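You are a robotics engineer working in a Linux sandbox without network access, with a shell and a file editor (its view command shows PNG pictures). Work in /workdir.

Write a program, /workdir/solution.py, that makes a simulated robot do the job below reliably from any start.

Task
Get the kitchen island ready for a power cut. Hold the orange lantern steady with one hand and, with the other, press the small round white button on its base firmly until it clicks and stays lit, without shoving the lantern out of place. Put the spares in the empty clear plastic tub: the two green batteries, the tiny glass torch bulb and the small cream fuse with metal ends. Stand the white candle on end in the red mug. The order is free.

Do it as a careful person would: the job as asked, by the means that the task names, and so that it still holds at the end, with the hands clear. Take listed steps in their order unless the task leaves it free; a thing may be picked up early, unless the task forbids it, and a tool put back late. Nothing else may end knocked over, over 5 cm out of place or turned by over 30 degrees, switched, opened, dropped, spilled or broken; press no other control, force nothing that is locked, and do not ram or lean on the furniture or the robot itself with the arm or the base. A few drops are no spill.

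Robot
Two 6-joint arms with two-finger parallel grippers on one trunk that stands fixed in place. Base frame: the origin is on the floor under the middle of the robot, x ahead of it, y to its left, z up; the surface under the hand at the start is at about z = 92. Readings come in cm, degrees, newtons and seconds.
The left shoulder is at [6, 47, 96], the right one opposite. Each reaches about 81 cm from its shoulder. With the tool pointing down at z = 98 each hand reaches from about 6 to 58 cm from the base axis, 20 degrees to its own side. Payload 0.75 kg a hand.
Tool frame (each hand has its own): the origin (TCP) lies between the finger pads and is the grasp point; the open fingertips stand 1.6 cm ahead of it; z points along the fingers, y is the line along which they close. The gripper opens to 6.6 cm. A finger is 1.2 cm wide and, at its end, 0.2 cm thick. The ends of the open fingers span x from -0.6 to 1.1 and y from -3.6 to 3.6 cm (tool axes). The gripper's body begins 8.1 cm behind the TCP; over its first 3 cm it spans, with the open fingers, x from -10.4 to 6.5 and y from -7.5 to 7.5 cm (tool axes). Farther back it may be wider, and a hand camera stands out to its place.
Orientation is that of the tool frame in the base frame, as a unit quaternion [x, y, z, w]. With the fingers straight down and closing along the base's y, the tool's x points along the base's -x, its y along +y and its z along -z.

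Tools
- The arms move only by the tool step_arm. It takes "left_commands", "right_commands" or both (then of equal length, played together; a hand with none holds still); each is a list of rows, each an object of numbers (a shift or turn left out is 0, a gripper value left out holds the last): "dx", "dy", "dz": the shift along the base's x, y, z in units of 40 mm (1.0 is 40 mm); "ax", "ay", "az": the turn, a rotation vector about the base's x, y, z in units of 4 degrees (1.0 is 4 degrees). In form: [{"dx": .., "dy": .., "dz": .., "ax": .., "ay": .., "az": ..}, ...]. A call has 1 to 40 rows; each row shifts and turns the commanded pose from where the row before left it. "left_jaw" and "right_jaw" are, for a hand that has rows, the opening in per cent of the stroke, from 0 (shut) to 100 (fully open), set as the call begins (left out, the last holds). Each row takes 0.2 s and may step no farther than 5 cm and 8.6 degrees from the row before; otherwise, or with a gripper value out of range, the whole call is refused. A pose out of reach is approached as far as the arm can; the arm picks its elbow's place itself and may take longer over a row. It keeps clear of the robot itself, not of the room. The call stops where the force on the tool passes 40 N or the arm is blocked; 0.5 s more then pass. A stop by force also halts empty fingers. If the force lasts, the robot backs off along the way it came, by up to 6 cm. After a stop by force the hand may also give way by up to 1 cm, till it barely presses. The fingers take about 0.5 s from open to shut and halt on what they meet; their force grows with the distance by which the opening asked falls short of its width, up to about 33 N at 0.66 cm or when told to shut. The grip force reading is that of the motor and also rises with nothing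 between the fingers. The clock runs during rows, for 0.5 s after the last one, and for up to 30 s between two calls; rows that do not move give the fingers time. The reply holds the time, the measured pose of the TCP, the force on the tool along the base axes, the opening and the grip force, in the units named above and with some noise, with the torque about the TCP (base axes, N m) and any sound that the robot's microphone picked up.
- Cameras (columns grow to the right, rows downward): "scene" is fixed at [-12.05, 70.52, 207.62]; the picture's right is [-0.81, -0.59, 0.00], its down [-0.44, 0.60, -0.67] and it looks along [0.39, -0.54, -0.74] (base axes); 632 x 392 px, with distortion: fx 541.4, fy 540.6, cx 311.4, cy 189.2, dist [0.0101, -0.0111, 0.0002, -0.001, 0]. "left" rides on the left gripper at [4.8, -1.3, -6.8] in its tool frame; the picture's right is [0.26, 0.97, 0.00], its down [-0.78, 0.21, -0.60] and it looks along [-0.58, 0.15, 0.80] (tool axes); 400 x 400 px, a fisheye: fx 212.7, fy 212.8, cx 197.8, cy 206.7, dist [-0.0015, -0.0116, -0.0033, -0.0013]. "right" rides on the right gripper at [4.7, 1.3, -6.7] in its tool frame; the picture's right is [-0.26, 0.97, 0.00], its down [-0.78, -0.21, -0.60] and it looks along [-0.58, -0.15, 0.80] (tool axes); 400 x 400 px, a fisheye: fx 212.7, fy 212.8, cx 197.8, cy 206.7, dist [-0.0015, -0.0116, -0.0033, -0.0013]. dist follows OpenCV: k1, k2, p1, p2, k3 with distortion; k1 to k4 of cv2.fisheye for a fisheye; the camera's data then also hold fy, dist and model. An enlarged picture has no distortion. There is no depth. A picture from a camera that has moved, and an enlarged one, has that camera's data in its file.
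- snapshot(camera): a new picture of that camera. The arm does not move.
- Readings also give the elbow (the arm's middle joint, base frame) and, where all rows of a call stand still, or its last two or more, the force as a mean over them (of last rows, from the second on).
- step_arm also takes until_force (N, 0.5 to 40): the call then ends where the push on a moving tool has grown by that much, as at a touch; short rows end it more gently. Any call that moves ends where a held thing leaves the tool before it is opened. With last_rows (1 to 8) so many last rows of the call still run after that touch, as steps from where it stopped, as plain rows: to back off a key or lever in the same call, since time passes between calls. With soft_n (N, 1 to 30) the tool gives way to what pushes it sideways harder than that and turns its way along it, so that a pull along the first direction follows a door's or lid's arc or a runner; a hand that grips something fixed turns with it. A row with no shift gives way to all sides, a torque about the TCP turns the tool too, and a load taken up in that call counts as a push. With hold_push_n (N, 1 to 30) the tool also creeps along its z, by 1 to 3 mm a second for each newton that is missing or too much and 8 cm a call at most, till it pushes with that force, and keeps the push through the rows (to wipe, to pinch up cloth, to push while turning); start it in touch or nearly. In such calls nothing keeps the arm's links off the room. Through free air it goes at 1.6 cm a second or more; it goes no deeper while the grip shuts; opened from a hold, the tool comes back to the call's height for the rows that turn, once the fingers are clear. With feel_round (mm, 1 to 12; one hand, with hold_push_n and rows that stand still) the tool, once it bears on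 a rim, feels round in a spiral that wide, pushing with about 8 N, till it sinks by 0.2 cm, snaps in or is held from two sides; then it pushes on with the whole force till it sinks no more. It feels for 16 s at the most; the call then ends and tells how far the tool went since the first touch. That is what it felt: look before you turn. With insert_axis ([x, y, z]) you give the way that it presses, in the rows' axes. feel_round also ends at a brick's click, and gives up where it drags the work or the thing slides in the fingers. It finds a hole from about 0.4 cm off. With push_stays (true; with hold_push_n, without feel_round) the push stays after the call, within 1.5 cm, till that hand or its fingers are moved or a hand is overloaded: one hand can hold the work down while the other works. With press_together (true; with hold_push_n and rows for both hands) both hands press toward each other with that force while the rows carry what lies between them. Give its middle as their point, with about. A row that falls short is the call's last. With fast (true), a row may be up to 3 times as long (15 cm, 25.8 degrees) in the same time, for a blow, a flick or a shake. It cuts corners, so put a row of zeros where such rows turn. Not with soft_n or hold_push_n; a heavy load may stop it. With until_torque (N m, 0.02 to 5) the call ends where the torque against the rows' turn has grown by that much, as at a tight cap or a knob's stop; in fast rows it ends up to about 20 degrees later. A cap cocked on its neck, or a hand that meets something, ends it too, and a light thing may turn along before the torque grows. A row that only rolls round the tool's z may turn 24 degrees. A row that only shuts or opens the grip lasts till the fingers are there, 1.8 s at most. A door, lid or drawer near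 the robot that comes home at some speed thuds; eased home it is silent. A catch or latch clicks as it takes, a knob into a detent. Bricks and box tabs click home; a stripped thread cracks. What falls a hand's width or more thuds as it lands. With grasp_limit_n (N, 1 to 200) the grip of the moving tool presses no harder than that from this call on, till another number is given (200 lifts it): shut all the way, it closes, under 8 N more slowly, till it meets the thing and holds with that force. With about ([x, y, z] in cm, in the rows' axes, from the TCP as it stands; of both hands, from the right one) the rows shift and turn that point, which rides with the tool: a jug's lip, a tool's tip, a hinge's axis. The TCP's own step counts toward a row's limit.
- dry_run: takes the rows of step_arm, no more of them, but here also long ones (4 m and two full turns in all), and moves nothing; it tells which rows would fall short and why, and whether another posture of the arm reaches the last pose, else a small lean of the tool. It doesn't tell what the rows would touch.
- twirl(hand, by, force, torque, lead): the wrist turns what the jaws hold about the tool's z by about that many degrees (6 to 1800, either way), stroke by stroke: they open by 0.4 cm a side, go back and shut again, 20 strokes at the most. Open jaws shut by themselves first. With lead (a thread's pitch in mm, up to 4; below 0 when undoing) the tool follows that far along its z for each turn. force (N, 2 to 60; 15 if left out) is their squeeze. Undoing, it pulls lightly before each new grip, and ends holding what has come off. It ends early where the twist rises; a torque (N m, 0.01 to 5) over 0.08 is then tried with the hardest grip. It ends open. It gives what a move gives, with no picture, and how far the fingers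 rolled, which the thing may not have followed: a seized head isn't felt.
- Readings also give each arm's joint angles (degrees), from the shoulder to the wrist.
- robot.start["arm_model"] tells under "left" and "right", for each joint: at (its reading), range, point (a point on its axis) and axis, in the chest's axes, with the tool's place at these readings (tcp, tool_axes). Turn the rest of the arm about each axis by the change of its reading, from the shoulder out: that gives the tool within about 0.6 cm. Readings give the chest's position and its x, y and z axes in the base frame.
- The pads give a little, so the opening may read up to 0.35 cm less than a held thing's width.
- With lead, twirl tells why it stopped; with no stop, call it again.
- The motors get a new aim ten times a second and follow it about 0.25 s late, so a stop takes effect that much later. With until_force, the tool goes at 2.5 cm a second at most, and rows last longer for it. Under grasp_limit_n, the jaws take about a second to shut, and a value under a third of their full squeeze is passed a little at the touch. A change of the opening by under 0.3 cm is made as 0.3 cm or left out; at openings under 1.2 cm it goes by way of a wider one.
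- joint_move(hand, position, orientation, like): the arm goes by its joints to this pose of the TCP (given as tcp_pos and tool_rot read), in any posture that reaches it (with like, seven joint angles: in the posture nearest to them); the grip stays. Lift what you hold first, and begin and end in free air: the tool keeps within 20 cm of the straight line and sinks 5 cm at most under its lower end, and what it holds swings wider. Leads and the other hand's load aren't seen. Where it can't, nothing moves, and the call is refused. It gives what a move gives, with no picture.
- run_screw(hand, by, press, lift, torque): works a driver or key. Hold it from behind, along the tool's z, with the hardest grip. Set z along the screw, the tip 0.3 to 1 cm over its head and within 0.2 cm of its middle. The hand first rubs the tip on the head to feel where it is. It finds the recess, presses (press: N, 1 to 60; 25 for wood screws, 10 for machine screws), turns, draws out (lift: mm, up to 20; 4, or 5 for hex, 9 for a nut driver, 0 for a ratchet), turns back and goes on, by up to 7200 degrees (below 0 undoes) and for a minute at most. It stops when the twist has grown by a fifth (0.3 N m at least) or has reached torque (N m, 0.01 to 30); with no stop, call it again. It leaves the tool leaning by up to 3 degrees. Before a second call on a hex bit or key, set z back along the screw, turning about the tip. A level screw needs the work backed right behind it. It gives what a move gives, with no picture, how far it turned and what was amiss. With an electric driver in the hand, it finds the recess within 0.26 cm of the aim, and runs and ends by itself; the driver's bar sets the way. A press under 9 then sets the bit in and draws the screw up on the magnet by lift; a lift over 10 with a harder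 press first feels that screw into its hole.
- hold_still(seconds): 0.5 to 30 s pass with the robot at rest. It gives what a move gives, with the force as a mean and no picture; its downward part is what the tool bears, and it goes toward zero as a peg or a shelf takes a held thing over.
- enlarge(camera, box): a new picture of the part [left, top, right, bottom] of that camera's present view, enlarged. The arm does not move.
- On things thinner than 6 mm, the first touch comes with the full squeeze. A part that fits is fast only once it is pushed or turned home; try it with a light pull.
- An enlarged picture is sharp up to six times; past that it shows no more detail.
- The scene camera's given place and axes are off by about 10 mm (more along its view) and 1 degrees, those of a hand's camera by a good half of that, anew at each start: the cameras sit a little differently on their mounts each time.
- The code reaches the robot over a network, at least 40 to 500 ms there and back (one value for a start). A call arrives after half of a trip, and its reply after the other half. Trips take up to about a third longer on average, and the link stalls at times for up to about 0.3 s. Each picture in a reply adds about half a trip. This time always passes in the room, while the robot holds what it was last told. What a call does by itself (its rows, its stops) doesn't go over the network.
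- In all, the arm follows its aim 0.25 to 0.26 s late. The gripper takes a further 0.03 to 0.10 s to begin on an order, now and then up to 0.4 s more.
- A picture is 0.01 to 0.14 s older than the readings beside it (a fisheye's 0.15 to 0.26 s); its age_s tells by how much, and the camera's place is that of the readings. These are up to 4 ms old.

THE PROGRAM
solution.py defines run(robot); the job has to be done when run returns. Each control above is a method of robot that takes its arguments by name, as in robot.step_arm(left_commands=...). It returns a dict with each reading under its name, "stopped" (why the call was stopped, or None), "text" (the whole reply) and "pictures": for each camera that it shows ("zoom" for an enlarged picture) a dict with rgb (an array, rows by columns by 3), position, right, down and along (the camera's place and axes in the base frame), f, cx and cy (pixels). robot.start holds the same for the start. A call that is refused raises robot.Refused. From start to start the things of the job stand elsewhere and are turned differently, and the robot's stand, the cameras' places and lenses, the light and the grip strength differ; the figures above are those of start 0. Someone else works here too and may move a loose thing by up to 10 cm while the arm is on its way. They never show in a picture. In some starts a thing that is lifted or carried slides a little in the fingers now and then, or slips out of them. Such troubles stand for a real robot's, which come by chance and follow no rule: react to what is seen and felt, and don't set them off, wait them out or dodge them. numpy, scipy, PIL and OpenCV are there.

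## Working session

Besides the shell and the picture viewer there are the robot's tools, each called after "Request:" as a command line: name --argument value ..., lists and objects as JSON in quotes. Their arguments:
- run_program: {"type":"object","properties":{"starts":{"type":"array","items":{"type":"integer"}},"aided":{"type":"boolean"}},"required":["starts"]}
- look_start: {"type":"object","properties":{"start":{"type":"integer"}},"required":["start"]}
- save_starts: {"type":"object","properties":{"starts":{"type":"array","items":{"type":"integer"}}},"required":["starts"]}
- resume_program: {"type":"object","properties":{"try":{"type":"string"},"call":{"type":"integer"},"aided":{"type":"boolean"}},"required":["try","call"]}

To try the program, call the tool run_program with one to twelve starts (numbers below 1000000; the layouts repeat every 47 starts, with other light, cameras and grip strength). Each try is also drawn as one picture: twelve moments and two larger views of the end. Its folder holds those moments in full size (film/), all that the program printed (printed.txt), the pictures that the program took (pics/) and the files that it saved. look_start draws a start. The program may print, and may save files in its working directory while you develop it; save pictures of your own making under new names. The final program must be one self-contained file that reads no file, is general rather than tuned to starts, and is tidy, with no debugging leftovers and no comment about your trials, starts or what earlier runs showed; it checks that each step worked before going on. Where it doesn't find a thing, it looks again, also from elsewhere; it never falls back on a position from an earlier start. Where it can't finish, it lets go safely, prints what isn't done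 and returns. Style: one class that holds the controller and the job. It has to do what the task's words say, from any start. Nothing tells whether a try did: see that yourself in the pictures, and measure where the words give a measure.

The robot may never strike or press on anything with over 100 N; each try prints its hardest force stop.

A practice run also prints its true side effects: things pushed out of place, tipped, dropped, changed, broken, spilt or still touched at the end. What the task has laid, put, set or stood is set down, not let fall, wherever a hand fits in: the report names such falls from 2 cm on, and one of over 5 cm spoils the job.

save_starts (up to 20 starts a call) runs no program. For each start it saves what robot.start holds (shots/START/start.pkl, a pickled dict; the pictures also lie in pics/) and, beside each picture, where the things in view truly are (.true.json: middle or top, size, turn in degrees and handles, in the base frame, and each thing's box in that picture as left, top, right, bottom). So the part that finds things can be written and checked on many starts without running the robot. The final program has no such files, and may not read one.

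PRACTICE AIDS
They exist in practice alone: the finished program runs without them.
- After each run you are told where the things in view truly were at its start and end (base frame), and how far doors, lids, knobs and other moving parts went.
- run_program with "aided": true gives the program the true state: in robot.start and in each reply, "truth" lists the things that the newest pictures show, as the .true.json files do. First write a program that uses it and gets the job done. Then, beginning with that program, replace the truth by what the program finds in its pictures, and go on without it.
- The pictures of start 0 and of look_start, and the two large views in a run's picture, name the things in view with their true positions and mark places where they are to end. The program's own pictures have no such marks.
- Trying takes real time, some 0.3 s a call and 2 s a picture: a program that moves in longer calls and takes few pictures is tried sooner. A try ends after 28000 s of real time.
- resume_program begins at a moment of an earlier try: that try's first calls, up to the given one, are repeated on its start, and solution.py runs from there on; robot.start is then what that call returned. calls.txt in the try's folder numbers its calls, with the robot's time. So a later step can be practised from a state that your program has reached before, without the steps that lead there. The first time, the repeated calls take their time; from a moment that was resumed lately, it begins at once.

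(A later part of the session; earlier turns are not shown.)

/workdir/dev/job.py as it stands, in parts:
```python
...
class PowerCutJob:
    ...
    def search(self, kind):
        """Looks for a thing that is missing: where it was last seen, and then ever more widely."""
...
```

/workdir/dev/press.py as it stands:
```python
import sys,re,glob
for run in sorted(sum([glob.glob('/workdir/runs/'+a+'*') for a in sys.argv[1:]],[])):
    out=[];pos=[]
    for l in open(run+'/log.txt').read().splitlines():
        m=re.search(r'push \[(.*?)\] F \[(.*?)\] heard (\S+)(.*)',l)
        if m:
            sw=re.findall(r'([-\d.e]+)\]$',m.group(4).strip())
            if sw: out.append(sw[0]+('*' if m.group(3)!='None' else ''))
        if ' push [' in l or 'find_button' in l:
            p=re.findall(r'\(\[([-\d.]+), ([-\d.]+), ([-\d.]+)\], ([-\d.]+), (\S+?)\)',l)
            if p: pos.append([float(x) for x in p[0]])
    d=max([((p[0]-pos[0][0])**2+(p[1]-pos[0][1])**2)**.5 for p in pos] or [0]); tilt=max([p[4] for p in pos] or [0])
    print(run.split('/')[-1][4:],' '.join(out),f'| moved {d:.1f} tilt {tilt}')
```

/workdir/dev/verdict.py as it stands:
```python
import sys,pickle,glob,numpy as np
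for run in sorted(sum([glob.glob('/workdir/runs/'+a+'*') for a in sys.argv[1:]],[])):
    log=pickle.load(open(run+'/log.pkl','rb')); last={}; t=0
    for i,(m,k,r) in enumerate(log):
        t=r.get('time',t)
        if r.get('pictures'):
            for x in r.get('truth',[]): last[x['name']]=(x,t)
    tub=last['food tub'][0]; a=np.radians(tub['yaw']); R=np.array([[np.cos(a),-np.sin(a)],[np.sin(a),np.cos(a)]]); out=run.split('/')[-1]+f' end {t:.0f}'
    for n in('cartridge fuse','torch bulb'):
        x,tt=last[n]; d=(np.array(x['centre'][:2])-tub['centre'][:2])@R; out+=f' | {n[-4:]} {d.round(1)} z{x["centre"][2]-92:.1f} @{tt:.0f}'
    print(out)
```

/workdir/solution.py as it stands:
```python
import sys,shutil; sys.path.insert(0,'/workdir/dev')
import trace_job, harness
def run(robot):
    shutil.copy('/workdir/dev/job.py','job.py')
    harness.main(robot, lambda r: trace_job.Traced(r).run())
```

Request:
run_program --starts '[220,221,235,236,237,238,239,240,241,242,243,244]' --aided true

```text
start 220: the program ran to its end; ended at 520 s after 248 calls; force stops 0; side effects: none; picture: runs/030_start220/film.png
truly, at the start (base frame, cm): wind-up lantern middle [47.6, -2.1, 105.4], turned 24.0 degrees; lantern switch middle [50.2, -7.9, 96.5], slid to -0.0 (shut 0.0, open 0.4); torch battery middle [36.3, 18.9, 95.0], turned 4.0 degrees; food tub middle [55.9, 15.7, 95.5], turned 32.0 degrees; torch battery middle [52.5, 44.1, 95.0], turned -65.0 degrees; torch bulb middle [36.8, 4.2, 92.6], turned -47.0 degrees; cartridge fuse middle [37.0, 12.7, 92.7], turned 135.0 degrees; household candle middle [36.9, -17.2, 93.0], turned -3.0 degrees; red mug middle [49.3, -34.3, 96.5], turned -69.0 degrees; lantern crank middle [55.7, 1.5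, 95.5], turned to 0.0 degrees (shut 0.0, open 360.0)
truly, at the end (base frame, cm): wind-up lantern middle [47.6, -2.1, 105.4], turned 24.0 degrees; lantern switch middle [50.2, -7.9, 96.5], slid to -0.0 (shut 0.0, open 0.4); torch battery middle [56.0, 17.7, 95.4], turned 14.0 degrees; food tub middle [55.9, 15.7, 95.5], turned 32.0 degrees; torch battery middle [54.2, 14.0, 95.4], turned -63.0 degrees; torch bulb middle [58.9, 17.1, 93.0], turned -74.0 degrees; cartridge fuse middle [59.2, 14.6, 93.1], turned 90.0 degrees; household candle middle [49.7, -31.2, 100.6], turned -151.0 degrees; red mug middle [49.3, -34.3, 96.5], turned -69.0 degrees
truly, parts that move: lantern switch slides from 0 (shut) to 4 (open) mm: -0 at the start, -0 to 4 on the way, -0 at the end; lantern crank turns from 0 (shut) to 360 (open) degrees: 0 at the start, 0 to 0 on the way, -0 at the end; island gadget cupboard right drawer slides from 0 (shut) to 300 (open) mm: 0 at the start, 0 to 0 on the way, 0 at the end; island gadget cupboard left drawer slides from 0 (shut) to 300 (open) mm: 0 at the start, 0 to 0 on the way, 0 at the end; island bowl cupboard right drawer slides from 0 (shut) to 300 (open) mm: 0 at the start, 0 to 0 on the way, 0 at the end; island bowl cupboard left drawer slides from 0 (shut) to 300 (open) mm: 0 at the start, 0 to 0 on the way, 0 at the end

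start 221: the program ran to its end; ended at 481 s after 237 calls; force stops 0; side effects: none; picture: runs/030_start221/film.png
truly, at the start (base frame, cm): wind-up lantern middle [56.3, -4.3, 105.4], turned -174.0 degrees; lantern switch middle [55.6, 2.0, 96.5], slid to -0.0 (shut 0.0, open 0.4); torch battery middle [56.7, 30.1, 95.0], turned -179.0 degrees; food tub middle [55.2, 20.4, 95.5], turned 179.0 degrees; torch battery middle [42.3, 38.8, 95.0], turned -2.0 degrees; torch bulb middle [38.5, 14.5, 92.6], turned -45.0 degrees; cartridge fuse middle [45.0, 20.4, 92.7], turned -26.0 degrees; household candle middle [36.6, -3.4, 93.0], turned 179.0 degrees; red mug middle [54.6, -19.8, 96.5], turned -87.0 degrees; lantern crank middle [47.5, -5.2, 95.5], turned to 0.0 degrees (shut 0.0, open 360.0); island gadget cupboard right drawer middle [51.8, -51.7, 76.8], slid to 0.0 (shut 0.0, open 30.0)
truly, at the end (base frame, cm): wind-up lantern middle [56.3, -4.3, 105.4], turned -174.0 degrees; lantern switch middle [55.6, 2.0, 96.5], slid to -0.0 (shut 0.0, open 0.4); torch battery middle [54.5, 23.2, 95.4], turned 173.0 degrees; food tub middle [55.3, 20.4, 95.5], turned 179.0 degrees; torch battery middle [52.8, 19.4, 95.4], turned -115.0 degrees; torch bulb middle [56.0, 17.7, 93.0], turned 4.0 degrees; cartridge fuse middle [58.4, 20.4, 93.1], turned 14.0 degrees; household candle middle [54.3, -17.4, 100.6], turned -106.0 degrees; red mug middle [54.6, -19.8, 96.5], turned -87.0 degrees
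truly, parts that move: lantern switch slides from 0 (shut) to 4 (open) mm: -0 at the start, -0 to 4 on the way, -0 at the end; lantern crank turns from 0 (shut) to 360 (open) degrees: 0 at the start, 0 to 0 on the way, -0 at the end; island gadget cupboard right drawer slides from 0 (shut) to 300 (open) mm: 0 at the start, 0 to 0 on the way, 0 at the end; island bowl cupboard right drawer slides from 0 (shut) to 300 (open) mm: 0 at the start, 0 to 0 on the way, 0 at the end; island gadget cupboard left drawer slides from 0 (shut) to 300 (open) mm: 0 at the start, 0 to 0 on the way, 0 at the end

start 235: the program ran to its end; ended at 632 s after 314 calls; force stops 0; side effects: none; picture: runs/030_start235/film.png
truly, at the start (base frame, cm): wind-up lantern middle [50.4, -5.7, 105.4], turned 166.0 degrees; lantern switch middle [52.0, 0.5, 96.5], slid to -0.0 (shut 0.0, open 0.4); torch battery middle [40.3, 36.5, 95.0], turned -170.0 degrees; food tub middle [48.6, 16.7, 95.5], turned -78.0 degrees; torch battery middle [50.4, 39.7, 95.0], turned 106.0 degrees; torch bulb middle [44.0, 27.0, 92.6], turned -65.0 degrees; cartridge fuse middle [33.8, 26.2, 92.7], turned 15.0 degrees; household candle middle [34.2, -14.4, 93.0], turned -152.0 degrees; red mug middle [41.3, -32.7, 96.5], turned -53.0 degrees; lantern crank middle [41.8, -3.5, 95.5], turned to 0.0 degrees (shut 0.0, open 360.0); island gadget cupboard right drawer middle [46.8, -51.7, 76.8], slid to 0.0 (shut 0.0, open 30.0); fried plantain piece middle [67.6, -38.4, 93.9], turned 90.0 degrees
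truly, at the end (base frame, cm): wind-up lantern middle [50.6, -6.6, 105.4], turned 165.0 degrees; lantern switch middle [52.2, -0.5, 96.5], slid to -0.0 (shut 0.0, open 0.4); torch battery middle [51.6, 16.8, 95.4], turned 70.0 degrees; food tub middle [48.9, 16.7, 95.5], turned -78.0 degrees; torch battery middle [45.8, 16.9, 95.4], turned 53.0 degrees; cartridge fuse middle [48.2, 13.0, 93.1], turned 89.0 degrees; household candle middle [40.1, -32.1, 100.6], turned -142.0 degrees; red mug middle [41.3, -32.7, 96.5], turned -53.0 degrees
truly, parts that move: lantern switch slides from 0 (shut) to 4 (open) mm: -0 at the start, -0 to 4 on the way, -0 at the end; lantern crank turns from 0 (shut) to 360 (open) degrees: 0 at the start, 0 to 0 on the way, -0 at the end; island gadget cupboard right drawer slides from 0 (shut) to 300 (open) mm: 0 at the start, 0 to 0 on the way, 0 at the end; island gadget cupboard left drawer slides from 0 (shut) to 300 (open) mm: 0 at the start, 0 to 0 on the way, 0 at the end; citrus press lever turns from 0 (shut) to 80 (open) degrees: -0 at the start, -0 to -0 on the way, -0 at the end

start 236: the program ran to its end; ended at 471 s after 266 calls; force stops 0; side effects: none; picture: runs/030_start236/film.png
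truly, at the start (base frame, cm): wind-up lantern middle [55.0, -3.0, 105.4], turned -120.0 degrees; torch battery middle [46.6, 47.3, 95.0], turned -43.0 degrees; food tub middle [54.3, 19.5, 95.5], turned 102.0 degrees; torch battery middle [54.9, 49.6, 95.0], turned 149.0 degrees; torch bulb middle [53.2, 9.3, 92.6], turned -155.0 degrees; cartridge fuse middle [42.0, 35.3, 92.7], turned 51.0 degrees; household candle middle [42.4, -0.4, 93.0], turned -170.0 degrees; red mug middle [54.1, -24.4, 96.5], turned -20.0 degrees; island gadget cupboard right drawer middle [51.8, -46.6, 76.8], slid to 0.0 (shut 0.0, open 30.0)
truly, at the end (base frame, cm): wind-up lantern middle [55.1, -3.1, 105.4], turned -121.0 degrees; lantern switch middle [49.7, 0.2, 96.5], slid to -0.0 (shut 0.0, open 0.4); torch battery middle [55.7, 20.4, 95.4], turned -115.0 degrees; food tub middle [54.3, 19.5, 95.5], turned 102.0 degrees; torch battery middle [51.3, 19.6, 95.4], turned 157.0 degrees; torch bulb middle [57.4, 17.2, 93.0], turned 144.0 degrees; cartridge fuse middle [52.7, 16.3, 93.1], turned 71.0 degrees; household candle middle [52.2, -24.4, 100.6], turned -107.0 degrees; red mug middle [54.1, -24.4, 96.5], turned -20.0 degrees
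truly, parts that move: island gadget cupboard right drawer slides from 0 (shut) to 300 (open) mm: 0 at the start, 0 to 0 on the way, 0 at the end; lantern switch slides from 0 (shut) to 4 (open) mm: -0 at the start, -0 to 4 on the way, -0 at the end; lantern crank turns from 0 (shut) to 360 (open) degrees: 0 at the start, 0 to 0 on the way, -0 at the end; island gadget cupboard left drawer slides from 0 (shut) to 300 (open) mm: 0 at the start, 0 to 0 on the way, 0 at the end; island bowl cupboard right drawer slides from 0 (shut) to 300 (open) mm: 0 at the start, 0 to 0 on the way, 0 at the end

start 237: the program ran to its end; ended at 632 s after 353 calls; force stops 0; side effects: none; picture: runs/030_start237/film.png
truly, at the start (base frame, cm): wind-up lantern middle [48.9, -12.1, 105.4], turned 57.0 degrees; lantern switch middle [54.2, -15.5, 96.5], slid to -0.0 (shut 0.0, open 0.4); torch battery middle [37.4, 9.3, 95.0], turned 55.0 degrees; food tub middle [51.9, 11.5, 95.5], turned -15.0 degrees; torch battery middle [46.3, 26.6, 95.0], turned 151.0 degrees; torch bulb middle [32.5, 3.8, 92.6], turned 120.0 degrees; cartridge fuse middle [35.8, 25.5, 92.7], turned 93.0 degrees; household candle middle [36.0, -22.0, 93.0], turned 180.0 degrees; red mug middle [43.0, -38.3, 96.5], turned -28.0 degrees; sugar cane stick middle [59.2, 48.0, 93.4], turned -176.0 degrees; sugar cane stick middle [62.8, 48.0, 93.4], turned -4.0 degrees; juice glass middle [62.0, 30.0, 96.8], turned 90.0 degrees; juice glass middle [62.0, -28.0, 96.8], turned 90.0 degrees; sugar cane stick middle [66.8, 48.0, 93.4], turned -4.0 degrees; fried plantain piece middle [67.6, -48.4, 93.9], turned 90.0 degrees; fried plantain piece middle [67.6, -43.6, 93.9], turned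 90.0 degrees
truly, at the end (base frame, cm): wind-up lantern middle [48.4, -12.2, 105.4], turned 57.0 degrees; lantern switch middle [53.7, -15.7, 96.5], slid to -0.0 (shut 0.0, open 0.4); torch battery middle [49.4, 10.9, 95.4], turned 151.0 degrees; food tub middle [52.2, 11.4, 95.5], turned -17.0 degrees; torch battery middle [51.2, 14.1, 95.4], turned -170.0 degrees; torch bulb middle [54.9, 11.7, 93.0], turned 106.0 degrees; cartridge fuse middle [53.2, 8.9, 93.1], turned 77.0 degrees; household candle middle [41.3, -37.2, 100.6], turned -142.0 degrees; red mug middle [43.0, -38.3, 96.5], turned -28.0 degrees; sugar cane stick middle [59.2, 48.0, 93.4], turned -176.0 degrees
truly, parts that move: lantern switch slides from 0 (shut) to 4 (open) mm: -0 at the start, -0 to 4 on the way, -0 at the end; island gadget cupboard right drawer slides from 0 (shut) to 300 (open) mm: 0 at the start, 0 to 0 on the way, 0 at the end; cane mill crank turns from 0 (shut) to 360 (open) degrees: -0 at the start, -0 to -0 on the way, -0 at the end; lantern crank turns from 0 (shut) to 360 (open) degrees: 0 at the start, -0.1 to 0 on the way, -0.1 at the end; island gadget cupboard left drawer slides from 0 (shut) to 300 (open) mm: 0 at the start, 0 to 0 on the way, 0 at the end; island bowl cupboard right drawer slides from 0 (shut) to 300 (open) mm: 0 at the start, 0 to 0 on the way, 0 at the end; citrus press lever turns from 0 (shut) to 80 (open) degrees: -0 at the start, -0 to -0 on the way, -0 at the end

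start 238: the program ran to its end; ended at 521 s after 314 calls; force stops 0; side effects: none; picture: runs/030_start238/film.png
truly, at the start (base frame, cm): wind-up lantern middle [55.7, -4.0, 105.4], turned 176.0 degrees; lantern switch middle [56.2, 2.3, 96.5], slid to -0.0 (shut 0.0, open 0.4); torch battery middle [45.4, 40.9, 95.0], turned -134.0 degrees; food tub middle [54.9, 15.6, 95.5], turned -31.0 degrees; torch battery middle [50.8, 31.3, 95.0], turned 123.0 degrees; torch bulb middle [40.9, 15.1, 92.6], turned 180.0 degrees; cartridge fuse middle [36.3, 19.5, 92.7], turned -25.0 degrees; household candle middle [43.5, -20.3, 93.0], turned 71.0 degrees; red mug middle [49.7, -31.7, 96.5], turned 167.0 degrees; lantern crank middle [46.8, -3.3, 95.5], turned to 0.0 degrees (shut 0.0, open 360.0)
truly, at the end (base frame, cm): wind-up lantern middle [55.4, -4.4, 105.4], turned 172.0 degrees; lantern switch middle [56.3, 1.9, 96.5], slid to -0.0 (shut 0.0, open 0.4); torch battery middle [57.7, 15.6, 95.4], turned 164.0 degrees; food tub middle [55.0, 15.5, 95.5], turned -31.0 degrees; torch battery middle [53.6, 16.6, 95.4], turned 90.0 degrees; torch bulb middle [56.6, 10.3, 93.0], turned 163.0 degrees; cartridge fuse middle [52.6, 13.8, 93.1], turned 51.0 degrees; household candle middle [51.7, -32.4, 100.6], turned -105.0 degrees; red mug middle [49.7, -31.7, 96.5], turned 167.0 degrees
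truly, parts that move: lantern switch slides from 0 (shut) to 4 (open) mm: -0 at the start, -0 to 4 on the way, -0 at the end; lantern crank turns from 0 (shut) to 360 (open) degrees: 0 at the start, -0.3 to 0 on the way, -0.2 at the end; island bowl cupboard right drawer slides from 0 (shut) to 300 (open) mm: 0 at the start, 0 to 0 on the way, 0 at the end; island gadget cupboard left drawer slides from 0 (shut) to 300 (open) mm: 0 at the start, 0 to 0 on the way, 0 at the end; citrus press lever turns from 0 (shut) to 80 (open) degrees: -0 at the start, -0 to -0 on the way, -0 at the end

start 239: the program ran to its end; ended at 683 s after 295 calls; force stops 0; side effects: none; picture: runs/030_start239/film.png
truly, at the start (base frame, cm): wind-up lantern middle [48.1, -21.1, 105.4], turned 67.0 degrees; lantern switch middle [53.9, -23.6, 96.5], slid to -0.0 (shut 0.0, open 0.4); torch battery middle [36.6, 23.7, 95.0], turned -20.0 degrees; food tub middle [52.3, 9.0, 95.5], turned 0.0 degrees; torch battery middle [44.9, 37.2, 95.0], turned -37.0 degrees; torch bulb middle [33.9, -2.1, 92.6], turned -145.0 degrees; cartridge fuse middle [32.9, 11.6, 92.7], turned -102.0 degrees; household candle middle [33.6, -20.3, 93.0], turned 157.0 degrees; red mug middle [43.8, -39.0, 96.5], turned 107.0 degrees; sugar cane stick middle [59.2, 48.0, 93.4], turned -176.0 degrees; sugar cane stick middle [62.8, 48.0, 93.4], turned -4.0 degrees; juice glass middle [62.0, 30.0, 96.8], turned 90.0 degrees; juice glass middle [62.0, -28.0, 96.8], turned 90.0 degrees; sugar cane stick middle [66.8, 48.0, 93.4], turned -4.0 degrees; fried plantain piece middle [67.6, -48.4, 93.9], turned 90.0 degrees; fried plantain piece middle [67.6, -43.6, 93.9], turned 90.0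 degrees
truly, at the end (base frame, cm): wind-up lantern middle [48.3, -21.0, 105.4], turned 67.0 degrees; lantern switch middle [54.2, -23.4, 96.5], slid to -0.0 (shut 0.0, open 0.4); torch battery middle [52.7, 10.5, 95.4], turned -28.0 degrees; food tub middle [52.3, 9.0, 95.5], turned 0.0 degrees; torch battery middle [49.6, 8.2, 95.4], turned -127.0 degrees; cartridge fuse middle [54.7, 5.6, 93.1], turned 76.0 degrees; household candle middle [44.4, -40.8, 100.6], turned -118.0 degrees; red mug middle [43.8, -39.0, 96.5], turned 107.0 degrees
truly, parts that move: lantern switch slides from 0 (shut) to 4 (open) mm: -0 at the start, -0 to 4 on the way, -0 at the end; island gadget cupboard right drawer slides from 0 (shut) to 300 (open) mm: 0 at the start, 0 to 0 on the way, 0 at the end; island bowl cupboard left drawer slides from 0 (shut) to 300 (open) mm: 0 at the start, 0 to 0 on the way, 0 at the end; cane mill crank turns from 0 (shut) to 360 (open) degrees: -0 at the start, -0 to -0 on the way, -0 at the end; island bowl cupboard right drawer slides from 0 (shut) to 300 (open) mm: 0 at the start, 0 to 0 on the way, 0 at the end; lantern crank turns from 0 (shut) to 360 (open) degrees: 0 at the start, 0 to 0 on the way, -0 at the end; island gadget cupboard left drawer slides from 0 (shut) to 300 (open) mm: 0 at the start, 0 to 0 on the way, 0 at the end

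start 240: the program ran to its end; ended at 397 s after 236 calls; force stops 0; side effects: none; picture: runs/030_start240/film.png
truly, at the start (base frame, cm): wind-up lantern middle [50.2, 7.1, 105.4], turned -100.0 degrees; torch battery middle [39.3, 42.9, 95.0], turned 106.0 degrees; food tub middle [54.6, 30.9, 95.5], turned 1.0 degrees; torch battery middle [45.3, 43.3, 95.0], turned 118.0 degrees; torch bulb middle [57.2, 17.9, 92.6], turned -115.0 degrees; cartridge fuse middle [38.2, 34.9, 92.7], turned -45.0 degrees; household candle middle [38.7, -11.3, 93.0], turned -155.0 degrees; red mug middle [44.6, -29.8, 96.5], turned -123.0 degrees; lantern crank middle [48.7, -1.7, 95.5], turned to 0.0 degrees (shut 0.0, open 360.0); island gadget cupboard right drawer middle [51.8, -46.6, 76.8], slid to 0.0 (shut 0.0, open 30.0)
truly, at the end (base frame, cm): wind-up lantern middle [50.4, 7.0, 105.4], turned -102.0 degrees; lantern switch middle [44.2, 8.3, 96.5], slid to -0.0 (shut 0.0, open 0.4); torch battery middle [53.7, 28.2, 95.4], turned 76.0 degrees; food tub middle [54.7, 30.8, 95.5], turned 1.0 degrees; torch battery middle [54.5, 32.9, 95.4], turned 77.0 degrees; cartridge fuse middle [57.3, 29.3, 93.1], turned -7.0 degrees; household candle middle [46.2, -28.3, 100.6], turned -141.0 degrees; red mug middle [44.6, -29.8, 96.5], turned -123.0 degrees
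truly, parts that move: lantern crank turns from 0 (shut) to 360 (open) degrees: 0 at the start, 0 to 0 on the way, -0 at the end; island gadget cupboard right drawer slides from 0 (shut) to 300 (open) mm: 0 at the start, 0 to 0 on the way, 0 at the end; lantern switch slides from 0 (shut) to 4 (open) mm: -0 at the start, -0 to 4 on the way, -0 at the end; island gadget cupboard left drawer slides from 0 (shut) to 300 (open) mm: 0 at the start, 0 to 0 on the way, 0 at the end; island bowl cupboard right drawer slides from 0 (shut) to 300 (open) mm: 0 at the start, 0 to 0 on the way, 0 at the end

start 241: the program ran to its end; ended at 530 s after 252 calls; force stops 0; side effects: none; picture: runs/030_start241/film.png
truly, at the start (base frame, cm): wind-up lantern middle [64.3, -9.8, 105.4], turned -77.0 degrees; torch battery middle [48.2, 37.2, 95.0], turned -35.0 degrees; food tub middle [66.2, 15.0, 95.5], turned -98.0 degrees; torch battery middle [58.4, 25.6, 95.0], turned 72.0 degrees; torch bulb middle [53.5, 13.8, 92.6], turned -117.0 degrees; cartridge fuse middle [55.4, 20.6, 92.7], turned 92.0 degrees; household candle middle [52.1, -10.1, 93.0], turned -174.0 degrees; red mug middle [61.6, -42.6, 96.5], turned -76.0 degrees
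truly, at the end (base frame, cm): wind-up lantern middle [64.3, -9.8, 105.4], turned -77.0 degrees; lantern switch middle [58.1, -11.2, 96.5], slid to -0.0 (shut 0.0, open 0.4); torch battery middle [64.1, 15.9, 95.4], turned -129.0 degrees; food tub middle [66.2, 15.3, 95.5], turned -97.0 degrees; torch battery middle [67.6, 17.0, 94.1], turned 34.0 degrees; torch bulb middle [69.7, 12.9, 92.9], turned 41.0 degrees; cartridge fuse middle [67.2, 11.8, 93.1], turned -126.0 degrees; household candle middle [61.7, -40.7, 100.6], turned -140.0 degrees; red mug middle [61.6, -42.6, 96.5], turned -76.0 degrees
truly, parts that move: lantern switch slides from 0 (shut) to 4 (open) mm: -0 at the start, -0 to 4 on the way, -0 at the end; island bowl cupboard right drawer slides from 0 (shut) to 300 (open) mm: 0 at the start, 0 to 0 on the way, 0 at the end; lantern crank turns from 0 (shut) to 360 (open) degrees: 0 at the start, 0 to 0 on the way, -0 at the end; island gadget cupboard right drawer slides from 0 (shut) to 300 (open) mm: 0 at the start, 0 to 0 on the way, 0 at the end; island gadget cupboard left drawer slides from 0 (shut) to 300 (open) mm: 0 at the start, 0 to 0 on the way, 0 at the end; kitchen scale tare button slides from 0 (shut) to 2 (open) mm: -0 at the start, -0 to -0 on the way, -0 at the end

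start 242: the program ran to its end; ended at 472 s after 266 calls; force stops 0; side effects: none; picture: runs/030_start242/film.png
truly, at the start (base frame, cm): wind-up lantern middle [61.2, 9.0, 105.4], turned 178.0 degrees; lantern switch middle [61.4, 15.3, 96.5], slid to -0.0 (shut 0.0, open 0.4); torch battery middle [42.7, 43.4, 95.0], turned -31.0 degrees; food tub middle [55.0, 33.9, 95.5], turned -169.0 degrees; torch battery middle [62.0, 55.8, 95.0], turned 142.0 degrees; torch bulb middle [50.9, 23.9, 92.6], turned 26.0 degrees; cartridge fuse middle [52.7, 44.2, 92.7], turned -69.0 degrees; household candle middle [46.1, -9.7, 93.0], turned 22.0 degrees; red mug middle [59.5, -22.9, 96.5], turned 102.0 degrees; lantern crank middle [52.3, 9.3, 95.5], turned to 0.0 degrees (shut 0.0, open 360.0)
truly, at the end (base frame, cm): wind-up lantern middle [61.1, 9.0, 105.4], turned 178.0 degrees; lantern switch middle [61.4, 15.4, 96.5], slid to -0.0 (shut 0.0, open 0.4); torch battery middle [52.8, 33.8, 95.4], turned -148.0 degrees; food tub middle [55.1, 33.9, 95.5], turned -169.0 degrees; torch battery middle [57.6, 35.2, 95.4], turned 120.0 degrees; cartridge fuse middle [53.2, 30.4, 93.1], turned -92.0 degrees; household candle middle [60.4, -24.6, 100.6], turned -130.0 degrees; red mug middle [59.5, -22.9, 96.5], turned 102.0 degrees
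truly, parts that move: lantern switch slides from 0 (shut) to 4 (open) mm: -0 at the start, -0 to 4 on the way, -0 at the end; lantern crank turns from 0 (shut) to 360 (open) degrees: 0 at the start, 0 to 0 on the way, 0 at the end; island gadget cupboard left drawer slides from 0 (shut) to 300 (open) mm: 0 at the start, 0 to 0 on the way, 0 at the end; island gadget cupboard right drawer slides from 0 (shut) to 300 (open) mm: 0 at the start, 0 to 0 on the way, 0 at the end; island bowl cupboard right drawer slides from 0 (shut) to 300 (open) mm: 0 at the start, 0 to 0 on the way, 0 at the end

start 243: the program ran to its end; ended at 389 s after 244 calls; force stops 0; side effects: none; picture: runs/030_start243/film.png
truly, at the start (base frame, cm): wind-up lantern middle [54.9, -1.0, 105.4], turned 3.0 degrees; lantern switch middle [55.2, -7.3, 96.5], slid to -0.0 (shut 0.0, open 0.4); torch battery middle [49.9, 42.7, 95.0], turned -66.0 degrees; food tub middle [50.8, 26.7, 95.5], turned 107.0 degrees; torch battery middle [64.7, 34.6, 95.0], turned -62.0 degrees; torch bulb middle [41.1, 14.8, 92.6], turned 75.0 degrees; cartridge fuse middle [51.5, 15.4, 92.7], turned 1.0 degrees; household candle middle [49.5, -25.9, 93.0], turned 16.0 degrees; red mug middle [61.8, -34.1, 96.5], turned 53.0 degrees
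truly, at the end (base frame, cm): wind-up lantern middle [54.8, -1.0, 105.4], turned 3.0 degrees; lantern switch middle [55.1, -7.4, 96.5], slid to -0.0 (shut 0.0, open 0.4); torch battery middle [50.4, 24.4, 95.4], turned -43.0 degrees; food tub middle [50.8, 26.9, 95.5], turned 107.0 degrees; torch battery middle [49.6, 30.0, 95.4], turned -127.0 degrees; torch bulb middle [53.3, 26.5, 93.0], turned 6.0 degrees; cartridge fuse middle [52.8, 30.2, 93.1], turned 42.0 degrees; household candle middle [60.5, -35.5, 100.6], turned -10.0 degrees; red mug middle [61.8, -34.1, 96.5], turned 53.0 degrees
truly, parts that move: lantern switch slides from 0 (shut) to 4 (open) mm: -0 at the start, -0 to 4 on the way, -0 at the end; lantern crank turns from 0 (shut) to 360 (open) degrees: 0 at the start, 0 to 0.1 on the way, 0.1 at the end; island gadget cupboard right drawer slides from 0 (shut) to 300 (open) mm: 0 at the start, 0 to 0 on the way, 0 at the end; island gadget cupboard left drawer slides from 0 (shut) to 300 (open) mm: 0 at the start, 0 to 0 on the way, 0 at the end; island bowl cupboard right drawer slides from 0 (shut) to 300 (open) mm: 0 at the start, 0 to 0 on the way, 0 at the end

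start 244: the program ran to its end; ended at 403 s after 232 calls; force stops 0; side effects: none; picture: runs/030_start244/film.png
truly, at the start (base frame, cm): wind-up lantern middle [57.8, -8.6, 105.4], turned 4.0 degrees; lantern switch middle [58.2, -14.9, 96.5], slid to -0.0 (shut 0.0, open 0.4); torch battery middle [56.4, 30.4, 95.0], turned 172.0 degrees; food tub middle [62.9, 18.5, 95.5], turned -1.0 degrees; torch battery middle [52.5, 42.9, 95.0], turned -72.0 degrees; torch bulb middle [52.1, 25.0, 92.6], turned 25.0 degrees; cartridge fuse middle [42.5, 34.1, 92.7], turned 49.0 degrees; household candle middle [46.7, -6.8, 93.0], turned -177.0 degrees; red mug middle [44.4, -31.7, 96.5], turned -165.0 degrees
truly, at the end (base frame, cm): wind-up lantern middle [57.6, -8.5, 105.4], turned 4.0 degrees; lantern switch middle [58.0, -14.9, 96.5], slid to -0.0 (shut 0.0, open 0.4); torch battery middle [60.3, 18.9, 95.4], turned 147.0 degrees; food tub middle [63.0, 18.5, 95.5], turned -1.0 degrees; torch battery middle [65.3, 20.7, 95.4], turned -80.0 degrees; household candle middle [46.4, -31.1, 100.6], turned -127.0 degrees; red mug middle [44.4, -31.7, 96.5], turned -165.0 degrees
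truly, parts that move: lantern switch slides from 0 (shut) to 4 (open) mm: -0 at the start, -0 to 4 on the way, -0 at the end; island bowl cupboard right drawer slides from 0 (shut) to 300 (open) mm: 0 at the start, 0 to 0 on the way, 0 at the end; lantern crank turns from 0 (shut) to 360 (open) degrees: 0 at the start, 0 to 0.1 on the way, 0.1 at the end; island gadget cupboard left drawer slides from 0 (shut) to 300 (open) mm: 0 at the start, 0 to 0 on the way, 0 at the end
```

```bash
cd /workdir && python3 dev/verdict.py 030; python3 dev/press.py 030; for r in runs/030_*; do echo == $r; grep -i -E "setback|trouble|Traceback|Error|Not done|SOUND.*(thud|crack)" $r/log.txt | cut -c1-140 | head -12; done; grep -n -E "put |lowered|shows_inside|release|SOUND|jaw" runs/030_start241/log.txt | cut -c1-170 | sed -n 18,44p
```

```text
030_start220 end 519 | fuse [ 2.2 -2.7] z1.1 @519 | bulb [ 3.3 -0.4] z1.0 @519
030_start221 end 480 | fuse [-3.1 -0.1] z1.1 @480 | bulb [-0.7  2.7] z1.0 @480
030_start235 end 631 | fuse [ 3.5 -1.5] z1.1 @631 | bulb [2.9 3.8] z1.0 @520
030_start236 end 471 | fuse [-2.8  2.2] z1.1 @471 | bulb [-2.9 -2.6] z1.0 @471
030_start237 end 632 | fuse [ 1.7 -2.1] z1.1 @632 | bulb [2.5 1.1] z1.0 @632
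030_start238 end 520 | fuse [-1.2 -2.7] z1.1 @520 | bulb [ 4.  -3.6] z1.0 @520
030_start239 end 682 | fuse [ 2.4 -3.4] z1.1 @682 | bulb [ 3.6 -2.2] z1.0 @538
030_start240 end 397 | fuse [ 2.6 -1.5] z1.1 @397 | bulb [3.6 2.9] z1.0 @355
030_start241 end 529 | fuse [3.4 1.4] z1.1 @529 | bulb [2.  3.8] z0.9 @529
030_start242 end 471 | fuse [2.5 3.1] z1.1 @471 | bulb [-2.8  2.3] z1.0 @422
030_start243 end 389 | fuse [ 2.6 -2.9] z1.1 @389 | bulb [-1.1 -2.3] z1.0 @389
030_start244 end 403 | fuse [ 1.4 -3.4] z1.1 @249 | bulb [ 0.4 -1.1] z1.0 @249
start220 0.21* 0.31 0.35 0.4 0.4 0.22 | moved 0.0 tilt 0.0
start221 0.17* 0.25 0.34 0.4 0.4 0.2 | moved 0.0 tilt 0.0
start235 0.28* 0.4 0.4 0.4 0.4 0.4 | moved 0.2 tilt 0.0
start236 0.37* 0.4 0.4 0.4 0.0 | moved 0.1 tilt 0.0
start237 0.27* 0.4 0.4 0.4 0.4 0.24 | moved 0.1 tilt 0.0
start238 0.2* 0.35 0.4 0.4 0.4 | moved 0.2 tilt 0.0
start239 0.18* 0.39 0.4 0.4 | moved 0.1 tilt 0.0
start240 0.27* 0.4 0.4 0.4 0.35 | moved 0.2 tilt 0.0
start241 0.23* 0.37 0.4 0.4 0.4 0.19 | moved 0.0 tilt 0.0
start242 0.2* 0.3 0.35 0.4 0.4 0.28 | moved 0.0 tilt 0.0
start243 0.19* 0.29 0.4 0.4 0.4 0.35 | moved 0.0 tilt 0.0
start244 0.22* 0.3 0.39 0.4 0.4 0.24 | moved 0.0 tilt 0.0
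== runs/030_start220
== runs/030_start221
 182    378s SETBACK the hands cannot reach both handle and button
== runs/030_start235
 166    339s SETBACK the candle does not show where it was
== runs/030_start236
 122    219s SETBACK the battery does not show where it was
 168    305s SETBACK the candle does not show where it was
== runs/030_start237
== runs/030_start238
 162    276s SETBACK the candle does not show where it was
 172    296s SETBACK the candle does not show where it was
== runs/030_start239
  84    201s SETBACK the battery does not show where it was
== runs/030_start240
== runs/030_start241
  62    151s SETBACK the bulb does not show where it was
== runs/030_start242
  34     76s SETBACK the fuse does not show where it was
== runs/030_start243
== runs/030_start244
81: 122    270s   lowered [-0.13 -0.02 -0.19] width 3.28
82: 122    270s   release left 4.4
83: 123    271s    jaw left 4.4 -> 4.36 F 0.0 tip [65.59 16.76  5.94] z [ 0.72 -0.16 -0.68] q [-31.  35.  64.  23.  38. -32.]
88: 129    287s   shows_inside battery(65.1,16.0,0.0,0) True err(0.8,0.2,131) z3.4 t0
90: 129    287s   shows_inside fuse(68.5,13.0,0.0,158) True err(0.4,0.2,9) z1.1 t0
92: 129    287s   shows_inside bulb(70.7,12.0,0.0,-84) True err(0.9,-1.6,-125) z1.0 t90
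100: 132    294s    jaw left 5.6 -> 5.54 F 0.1 tip [26.85 47.27 26.82] z [ 0.34  0.01 -0.94] q [ -0. -35.  94.   0. 101.   0.]
103: 138    307s    jaw left 0 -> 3.24 F 30.1 tip [58.85 25.12  4.27] z [ 0.29 -0.76 -0.58] q [ -6.  27.  86. -62.  55. -85.]
104: 141    312s  put left tub
107: 153    331s   lowered [ 0.04 -0.07 -0.23] width 3.24
108: 153    331s   release left 4.4
109: 154    332s    jaw left 4.4 -> 4.46 F 0.1 tip [69.83 15.66  7.31] z [ 0.64 -0.51 -0.58] q [ -22.   40.   57.  -27.   32. -147.]
114: 160    344s   shows_inside lying battery(67.2,15.3,0.0,22) True err(-0.4,-1.7,-12) z2.1 t90
116: 160    344s   shows_inside fuse(67.6,11.9,0.0,141) True err(0.4,0.1,177) z1.1 t131
118: 160    344s   shows_inside bulb(70.1,13.1,0.0,125) True err(0.4,0.2,174) z0.9 t135
121: 160    344s   shows_inside battery(65.2,15.8,0.0,0) True err(1.1,-0.1,129) z3.4 t0
135: 169    365s    jaw right 3.6 -> 3.6 F 0.0 tip [50.21 -5.17  5.54] z [ 0.18  0.42 -0.89] q [ 39.  34.  58.  14.  65. 122.]
138: 175    375s    jaw right 0 -> 1.94 F 29.9 tip [ 52.55 -14.09   0.26] z [-0.05  0.45 -0.89] q [ 26.  38.  61.  26.  73. 105.]
139: 177    378s  put right mug
143: 188    400s   lowered [ 0.06  0.14 -0.02] width 1.94
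144: 188    400s   release right 6.6
145: 189    402s    jaw right 6.6 -> 6.55 F 0.1 tip [ 62.25 -41.26  12.76] z [ 0.56 -0.7  -0.43] q [ 25.  28.  73. -66.  73.  94.]
149: 196    419s   shows_inside standing candle(61.8,-40.7,0.0,38) True err(0.1,0.0,88) z8.6 t90
159: 201    436s  jaw left 0 -> 0.0 F 23.6 tip [26.42 47.15 27.3 ] z [ 0.33  0.01 -0.94] q [  1. -35.  93.  -0. 102.   1.]
161: 202    438s   jaw right 3.8 -> 3.74 F 0.0 tip [ 26.72 -47.1   26.77] z [ 0.34  0.01 -0.94] q [ -1. -35.  95.   1. 101.  -1.]
164: 208    451s   jaw right 0 -> 0.76 F 29.3 tip [ 66.1  -12.73  23.4 ] z [ 0.52  0.85 -0.05] q [18. 33. 60. 89. 40. 89.]
171:   SOUND 225 heard click
```

```bash
cd /workdir && for r in runs/028_* runs/029_* runs/030_*; do grep -B1 -H "does not show where" $r/log.txt | grep confirm | sed 's/.*_start//; s/\/log.txt-//' | cut -c1-150; done
```

```text
188  63    128s    confirm bulb(44.9,26.1,0.0,-153) -> bulb(44.9,26.1,0.0,-153) 0.12 reg err(7.9,-7.4,-142) z0.5 t134
188 171    324s    confirm candle(34.7,-15.4,0.0,-62) -> candle(34.7,-15.4,0.0,-62) 0.24 reg err(0.5,-1.0,0) z1.0 t0
196 173    322s   confirm mug(59.7,-35.8,0.0,52) -> mug(59.7,-35.8,0.0,52) 0.01 UNREG err(-0.9,-0.2,-1) z4.5 t0
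202  41     92s   confirm tub(47.1,-9.7,0.0,-106) -> tub(47.1,-9.7,0.0,-106) 0.19 reg err(-1.3,-8.8,3) z3.5 t0
204  65    128s    confirm bulb(47.2,-8.8,0.0,135) -> bulb(47.2,-8.8,0.0,135) 0.29 reg err(0.3,0.0,1) z0.6 t0
212 150    355s    confirm candle(37.9,-23.0,0.0,96) -> candle(37.9,-23.0,0.0,96) 0.38 reg err(0.9,-0.8,-179) z1.0 t0
212 162    383s    confirm candle(37.8,-21.4,0.0,97) -> candle(37.8,-21.4,0.0,97) 0.30 reg err(0.8,0.8,-178) z1.0 t0
214  54    152s    confirm fuse(49.9,9.7,0.0,-174) -> fuse(49.9,9.7,0.0,-174) 0.17 UNREG err(-0.4,-0.2,-178) z0.7 t23
214  95    247s    confirm bulb(40.9,-4.5,0.0,-162) -> bulb(40.9,-4.5,0.0,-162) 0.31 reg err(-0.5,-0.0,0) z0.6 t0
214 134    337s    confirm battery(39.8,7.1,0.0,-38) -> battery(39.8,7.1,0.0,-38) 0.00 reg err(-4.4,8.3,-114) z3.0 t0
215  57    137s    confirm bulb(39.9,4.6,0.0,100) -> bulb(39.9,4.6,0.0,100) 0.36 reg err(-0.4,0.5,3) z0.6 t0
215  76    179s   confirm tub(53.1,4.7,0.0,-74) -> tub(53.1,4.7,0.0,-74) 0.35 UNREG err(-0.1,0.8,-175) z3.5 t0
216 110    205s    confirm battery(37.2,38.4,0.0,8) -> battery(37.2,38.4,0.0,8) 0.00 reg err(2.8,3.9,178) z3.0 t0
218  91    198s   confirm tub(51.7,9.0,0.0,156) -> tub(51.7,9.0,0.0,156) 0.27 UNREG err(0.4,-0.1,171) z3.5 t0
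218 150    319s    confirm candle(37.4,-18.0,0.0,83) -> candle(37.4,-18.0,0.0,83) 0.31 reg err(0.1,-1.7,179) z1.0 t0
235 166    339s    confirm candle(34.5,-15.2,0.0,-62) -> candle(34.5,-15.2,0.0,-62) 0.41 reg err(0.3,-0.8,0) z1.0 t0
236 122    219s    confirm battery(54.7,49.9,0.0,0) -> battery(54.7,49.9,0.0,0) 0.40 reg err(-5.4,2.4,-150) z3.0 t0
236 168    305s    confirm candle(42.5,-1.0,0.0,-79) -> candle(42.5,-1.0,0.0,-79) 0.34 reg err(0.1,-0.6,1) z1.0 t0
238 162    276s    confirm candle(43.3,-20.5,0.0,162) -> candle(43.3,-20.5,0.0,162) 0.12 reg err(-3.1,4.7,1) z1.1 t92
238 172    296s    confirm candle(46.2,-25.2,0.0,161) -> candle(46.2,-25.2,0.0,161) 0.05 reg err(-0.2,-0.0,-0) z1.1 t92
239  84    201s    confirm battery(36.6,23.2,0.0,165) -> battery(36.6,23.2,0.0,165) 0.00 reg err(-4.1,-4.4,-175) z3.0 t0
241  62    151s    confirm bulb(53.5,14.1,0.0,155) -> bulb(53.5,14.1,0.0,155) 0.35 reg err(0.0,0.3,2) z0.6 t0
242  34     76s    confirm fuse(53.3,44.2,0.0,-159) -> fuse(53.3,44.2,0.0,-159) -0.00 reg err(-5.8,-5.6,0) z0.7 t115
```

```bash
cd /workdir && python3 - <<'E'
import ast,re,collections
src=open('dev/job.py').read(); tree=ast.parse(src)
loads=collections.Counter()
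for n in ast.walk(tree):
    if isinstance(n,ast.Name) and isinstance(n.ctx,ast.Load): loads[n.id]+=1
    if isinstance(n,ast.Attribute) and isinstance(n.ctx,ast.Load): loads[n.attr]+=1
for n in ast.walk(tree):
    if isinstance(n,(ast.FunctionDef,ast.ClassDef)) and not loads[n.name] and n.name not in('__init__',): print('unused def',n.name)
    if isinstance(n,ast.Attribute) and isinstance(n.ctx,ast.Store) and not loads[n.attr]: print('unused attr',n.attr,n.lineno)
    if isinstance(n,ast.Call) and getattr(n.func,'id','')=='SimpleNamespace':
        for k in n.keywords:
            if k.arg and not loads[k.arg]: print('unused field',k.arg,n.lineno)
for n in tree.body:
    if isinstance(n,ast.Assign):
        for t in ast.walk(n.targets[0]):
            if isinstance(t,ast.Name) and isinstance(t.ctx,ast.Store) and not loads[t.id]: print('unused global',t.id)
for f in ast.walk(tree):
    if isinstance(f,ast.FunctionDef):
        L={n.id for n in ast.walk(f) if isinstance(n,ast.Name) and isinstance(n.ctx,ast.Load)}
        S={n.id for n in ast.walk(f) if isinstance(n,ast.Name) and isinstance(n.ctx,ast.Store)}|{a.arg for a in f.args.args}
        for x in S-L-{'_'}: print('unused local',f.name,x)
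print([ (i+1,l.strip()) for i,l in enumerate(src.splitlines()) if re.search(r'\b(trial|truth|debug|TODO|open\(|pickle|start \d|layout|earlier run)',l)])
print([ (i+1,l.strip()) for i,l in enumerate(src.splitlines()) if 'print(' in l])
print(max(map(len,src.splitlines())), len(src))
E
grep -n "#" dev/job.py | grep -v "# --" | cut -c1-140
```

```text
unused local holds_lantern self
unused local solve self
unused local aim_for self
unused local gaps self
unused local tool_of self
unused local mug_places self
unused local report self
[]
[(374, 'def footprint(view, slope=2.2):'), (415, 'found = footprint(view)'), (2039, 'print(f"Setback: {trouble}.")'), (2060, 'print("Not done: " + "; ".join(undone) + "." if undone else "The job is done.")')]
120 110048
17:TOP = 92.0                              # height of the worktop
19:DOWN = np.diag([-1.0, 1.0, -1.0])       # the tool, pointing straight down
20:CELL = 0.12                             # size of a cell of the chart
24:FREE_DEPTH = 28.0                       # of the worktop's front strip, which holds only the job's things
26:STROKE = 6.6                            # full opening of a gripper
27:TIP = np.array([0.25, 0.0, 1.6])        # middle of the fingertips, tool frame
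29:JOINT_SPREAD = np.array([1.5, 1.0, 1.0, 4.0, 1.5, 2.0])    # likely errors of the joints' readings
30:STIFFNESS = np.array([6.0, 2.6, 7.0, 1.2, 0.9, 0.4])       # of the joints, N m a degree
31:JOINT_WEIGHTS = np.array([2.0, 1.5, 1.2, 0.5, 0.7, 0.3])   # how much each joint's turn sweeps
32:POSE_SPREAD = np.array([0.2, 0.2, 0.2, 0.5, 0.5, 0.5])     # likely errors of the pose once those are known
34:BAR = 26.2                              # height of the lantern's handle
35:BUTTON = np.array([0.0, -6.6, 4.5])     # middle of the button's face, lantern frame
38:RELIEF = 6.0                            # share of the lantern's weight that a hand takes up to move it
552:# Each kind of thing as cylinders (from, to, radius) in its own frame, whose origin is on the worktop.
568:# How each kind is gripped: its width, the opening on the way to it and the force.
645:        over_weight = 0.8 - 0.85 * tools[:, 0, 2]       # the crank's side is heavier, and the pads bear near their tips
653:        askew = daring * drawn(32) * (kind in SMALL)        # the fingers turn a small thing square as they shut
684:# How much a pixel has of each colour, from its log brightness, red/green and green/blue.
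702:# How each kind looks, as cylinders (colour, weight, from, to, radius) in its own frame.
722:# The least likeness that counts as a find.
970:                for each in self.arms:      # a stop puts the aims where the arms are
1419:        deepest = self.edge + FREE_DEPTH + (0 if kind == "tub" else 5)      # the glasses at the back look like a tub
1915:            elif apart < 3:     # too far away to be lifted, it may yet be turned nearly where it stands
```

```bash
cd /workdir && cp dev/job.py solution.py && python3 -c "import ast;ast.parse(open('solution.py').read())" && md5sum solution.py
```

```text
10e6f986a9f7e6a7ec217181994a6116  solution.py
```

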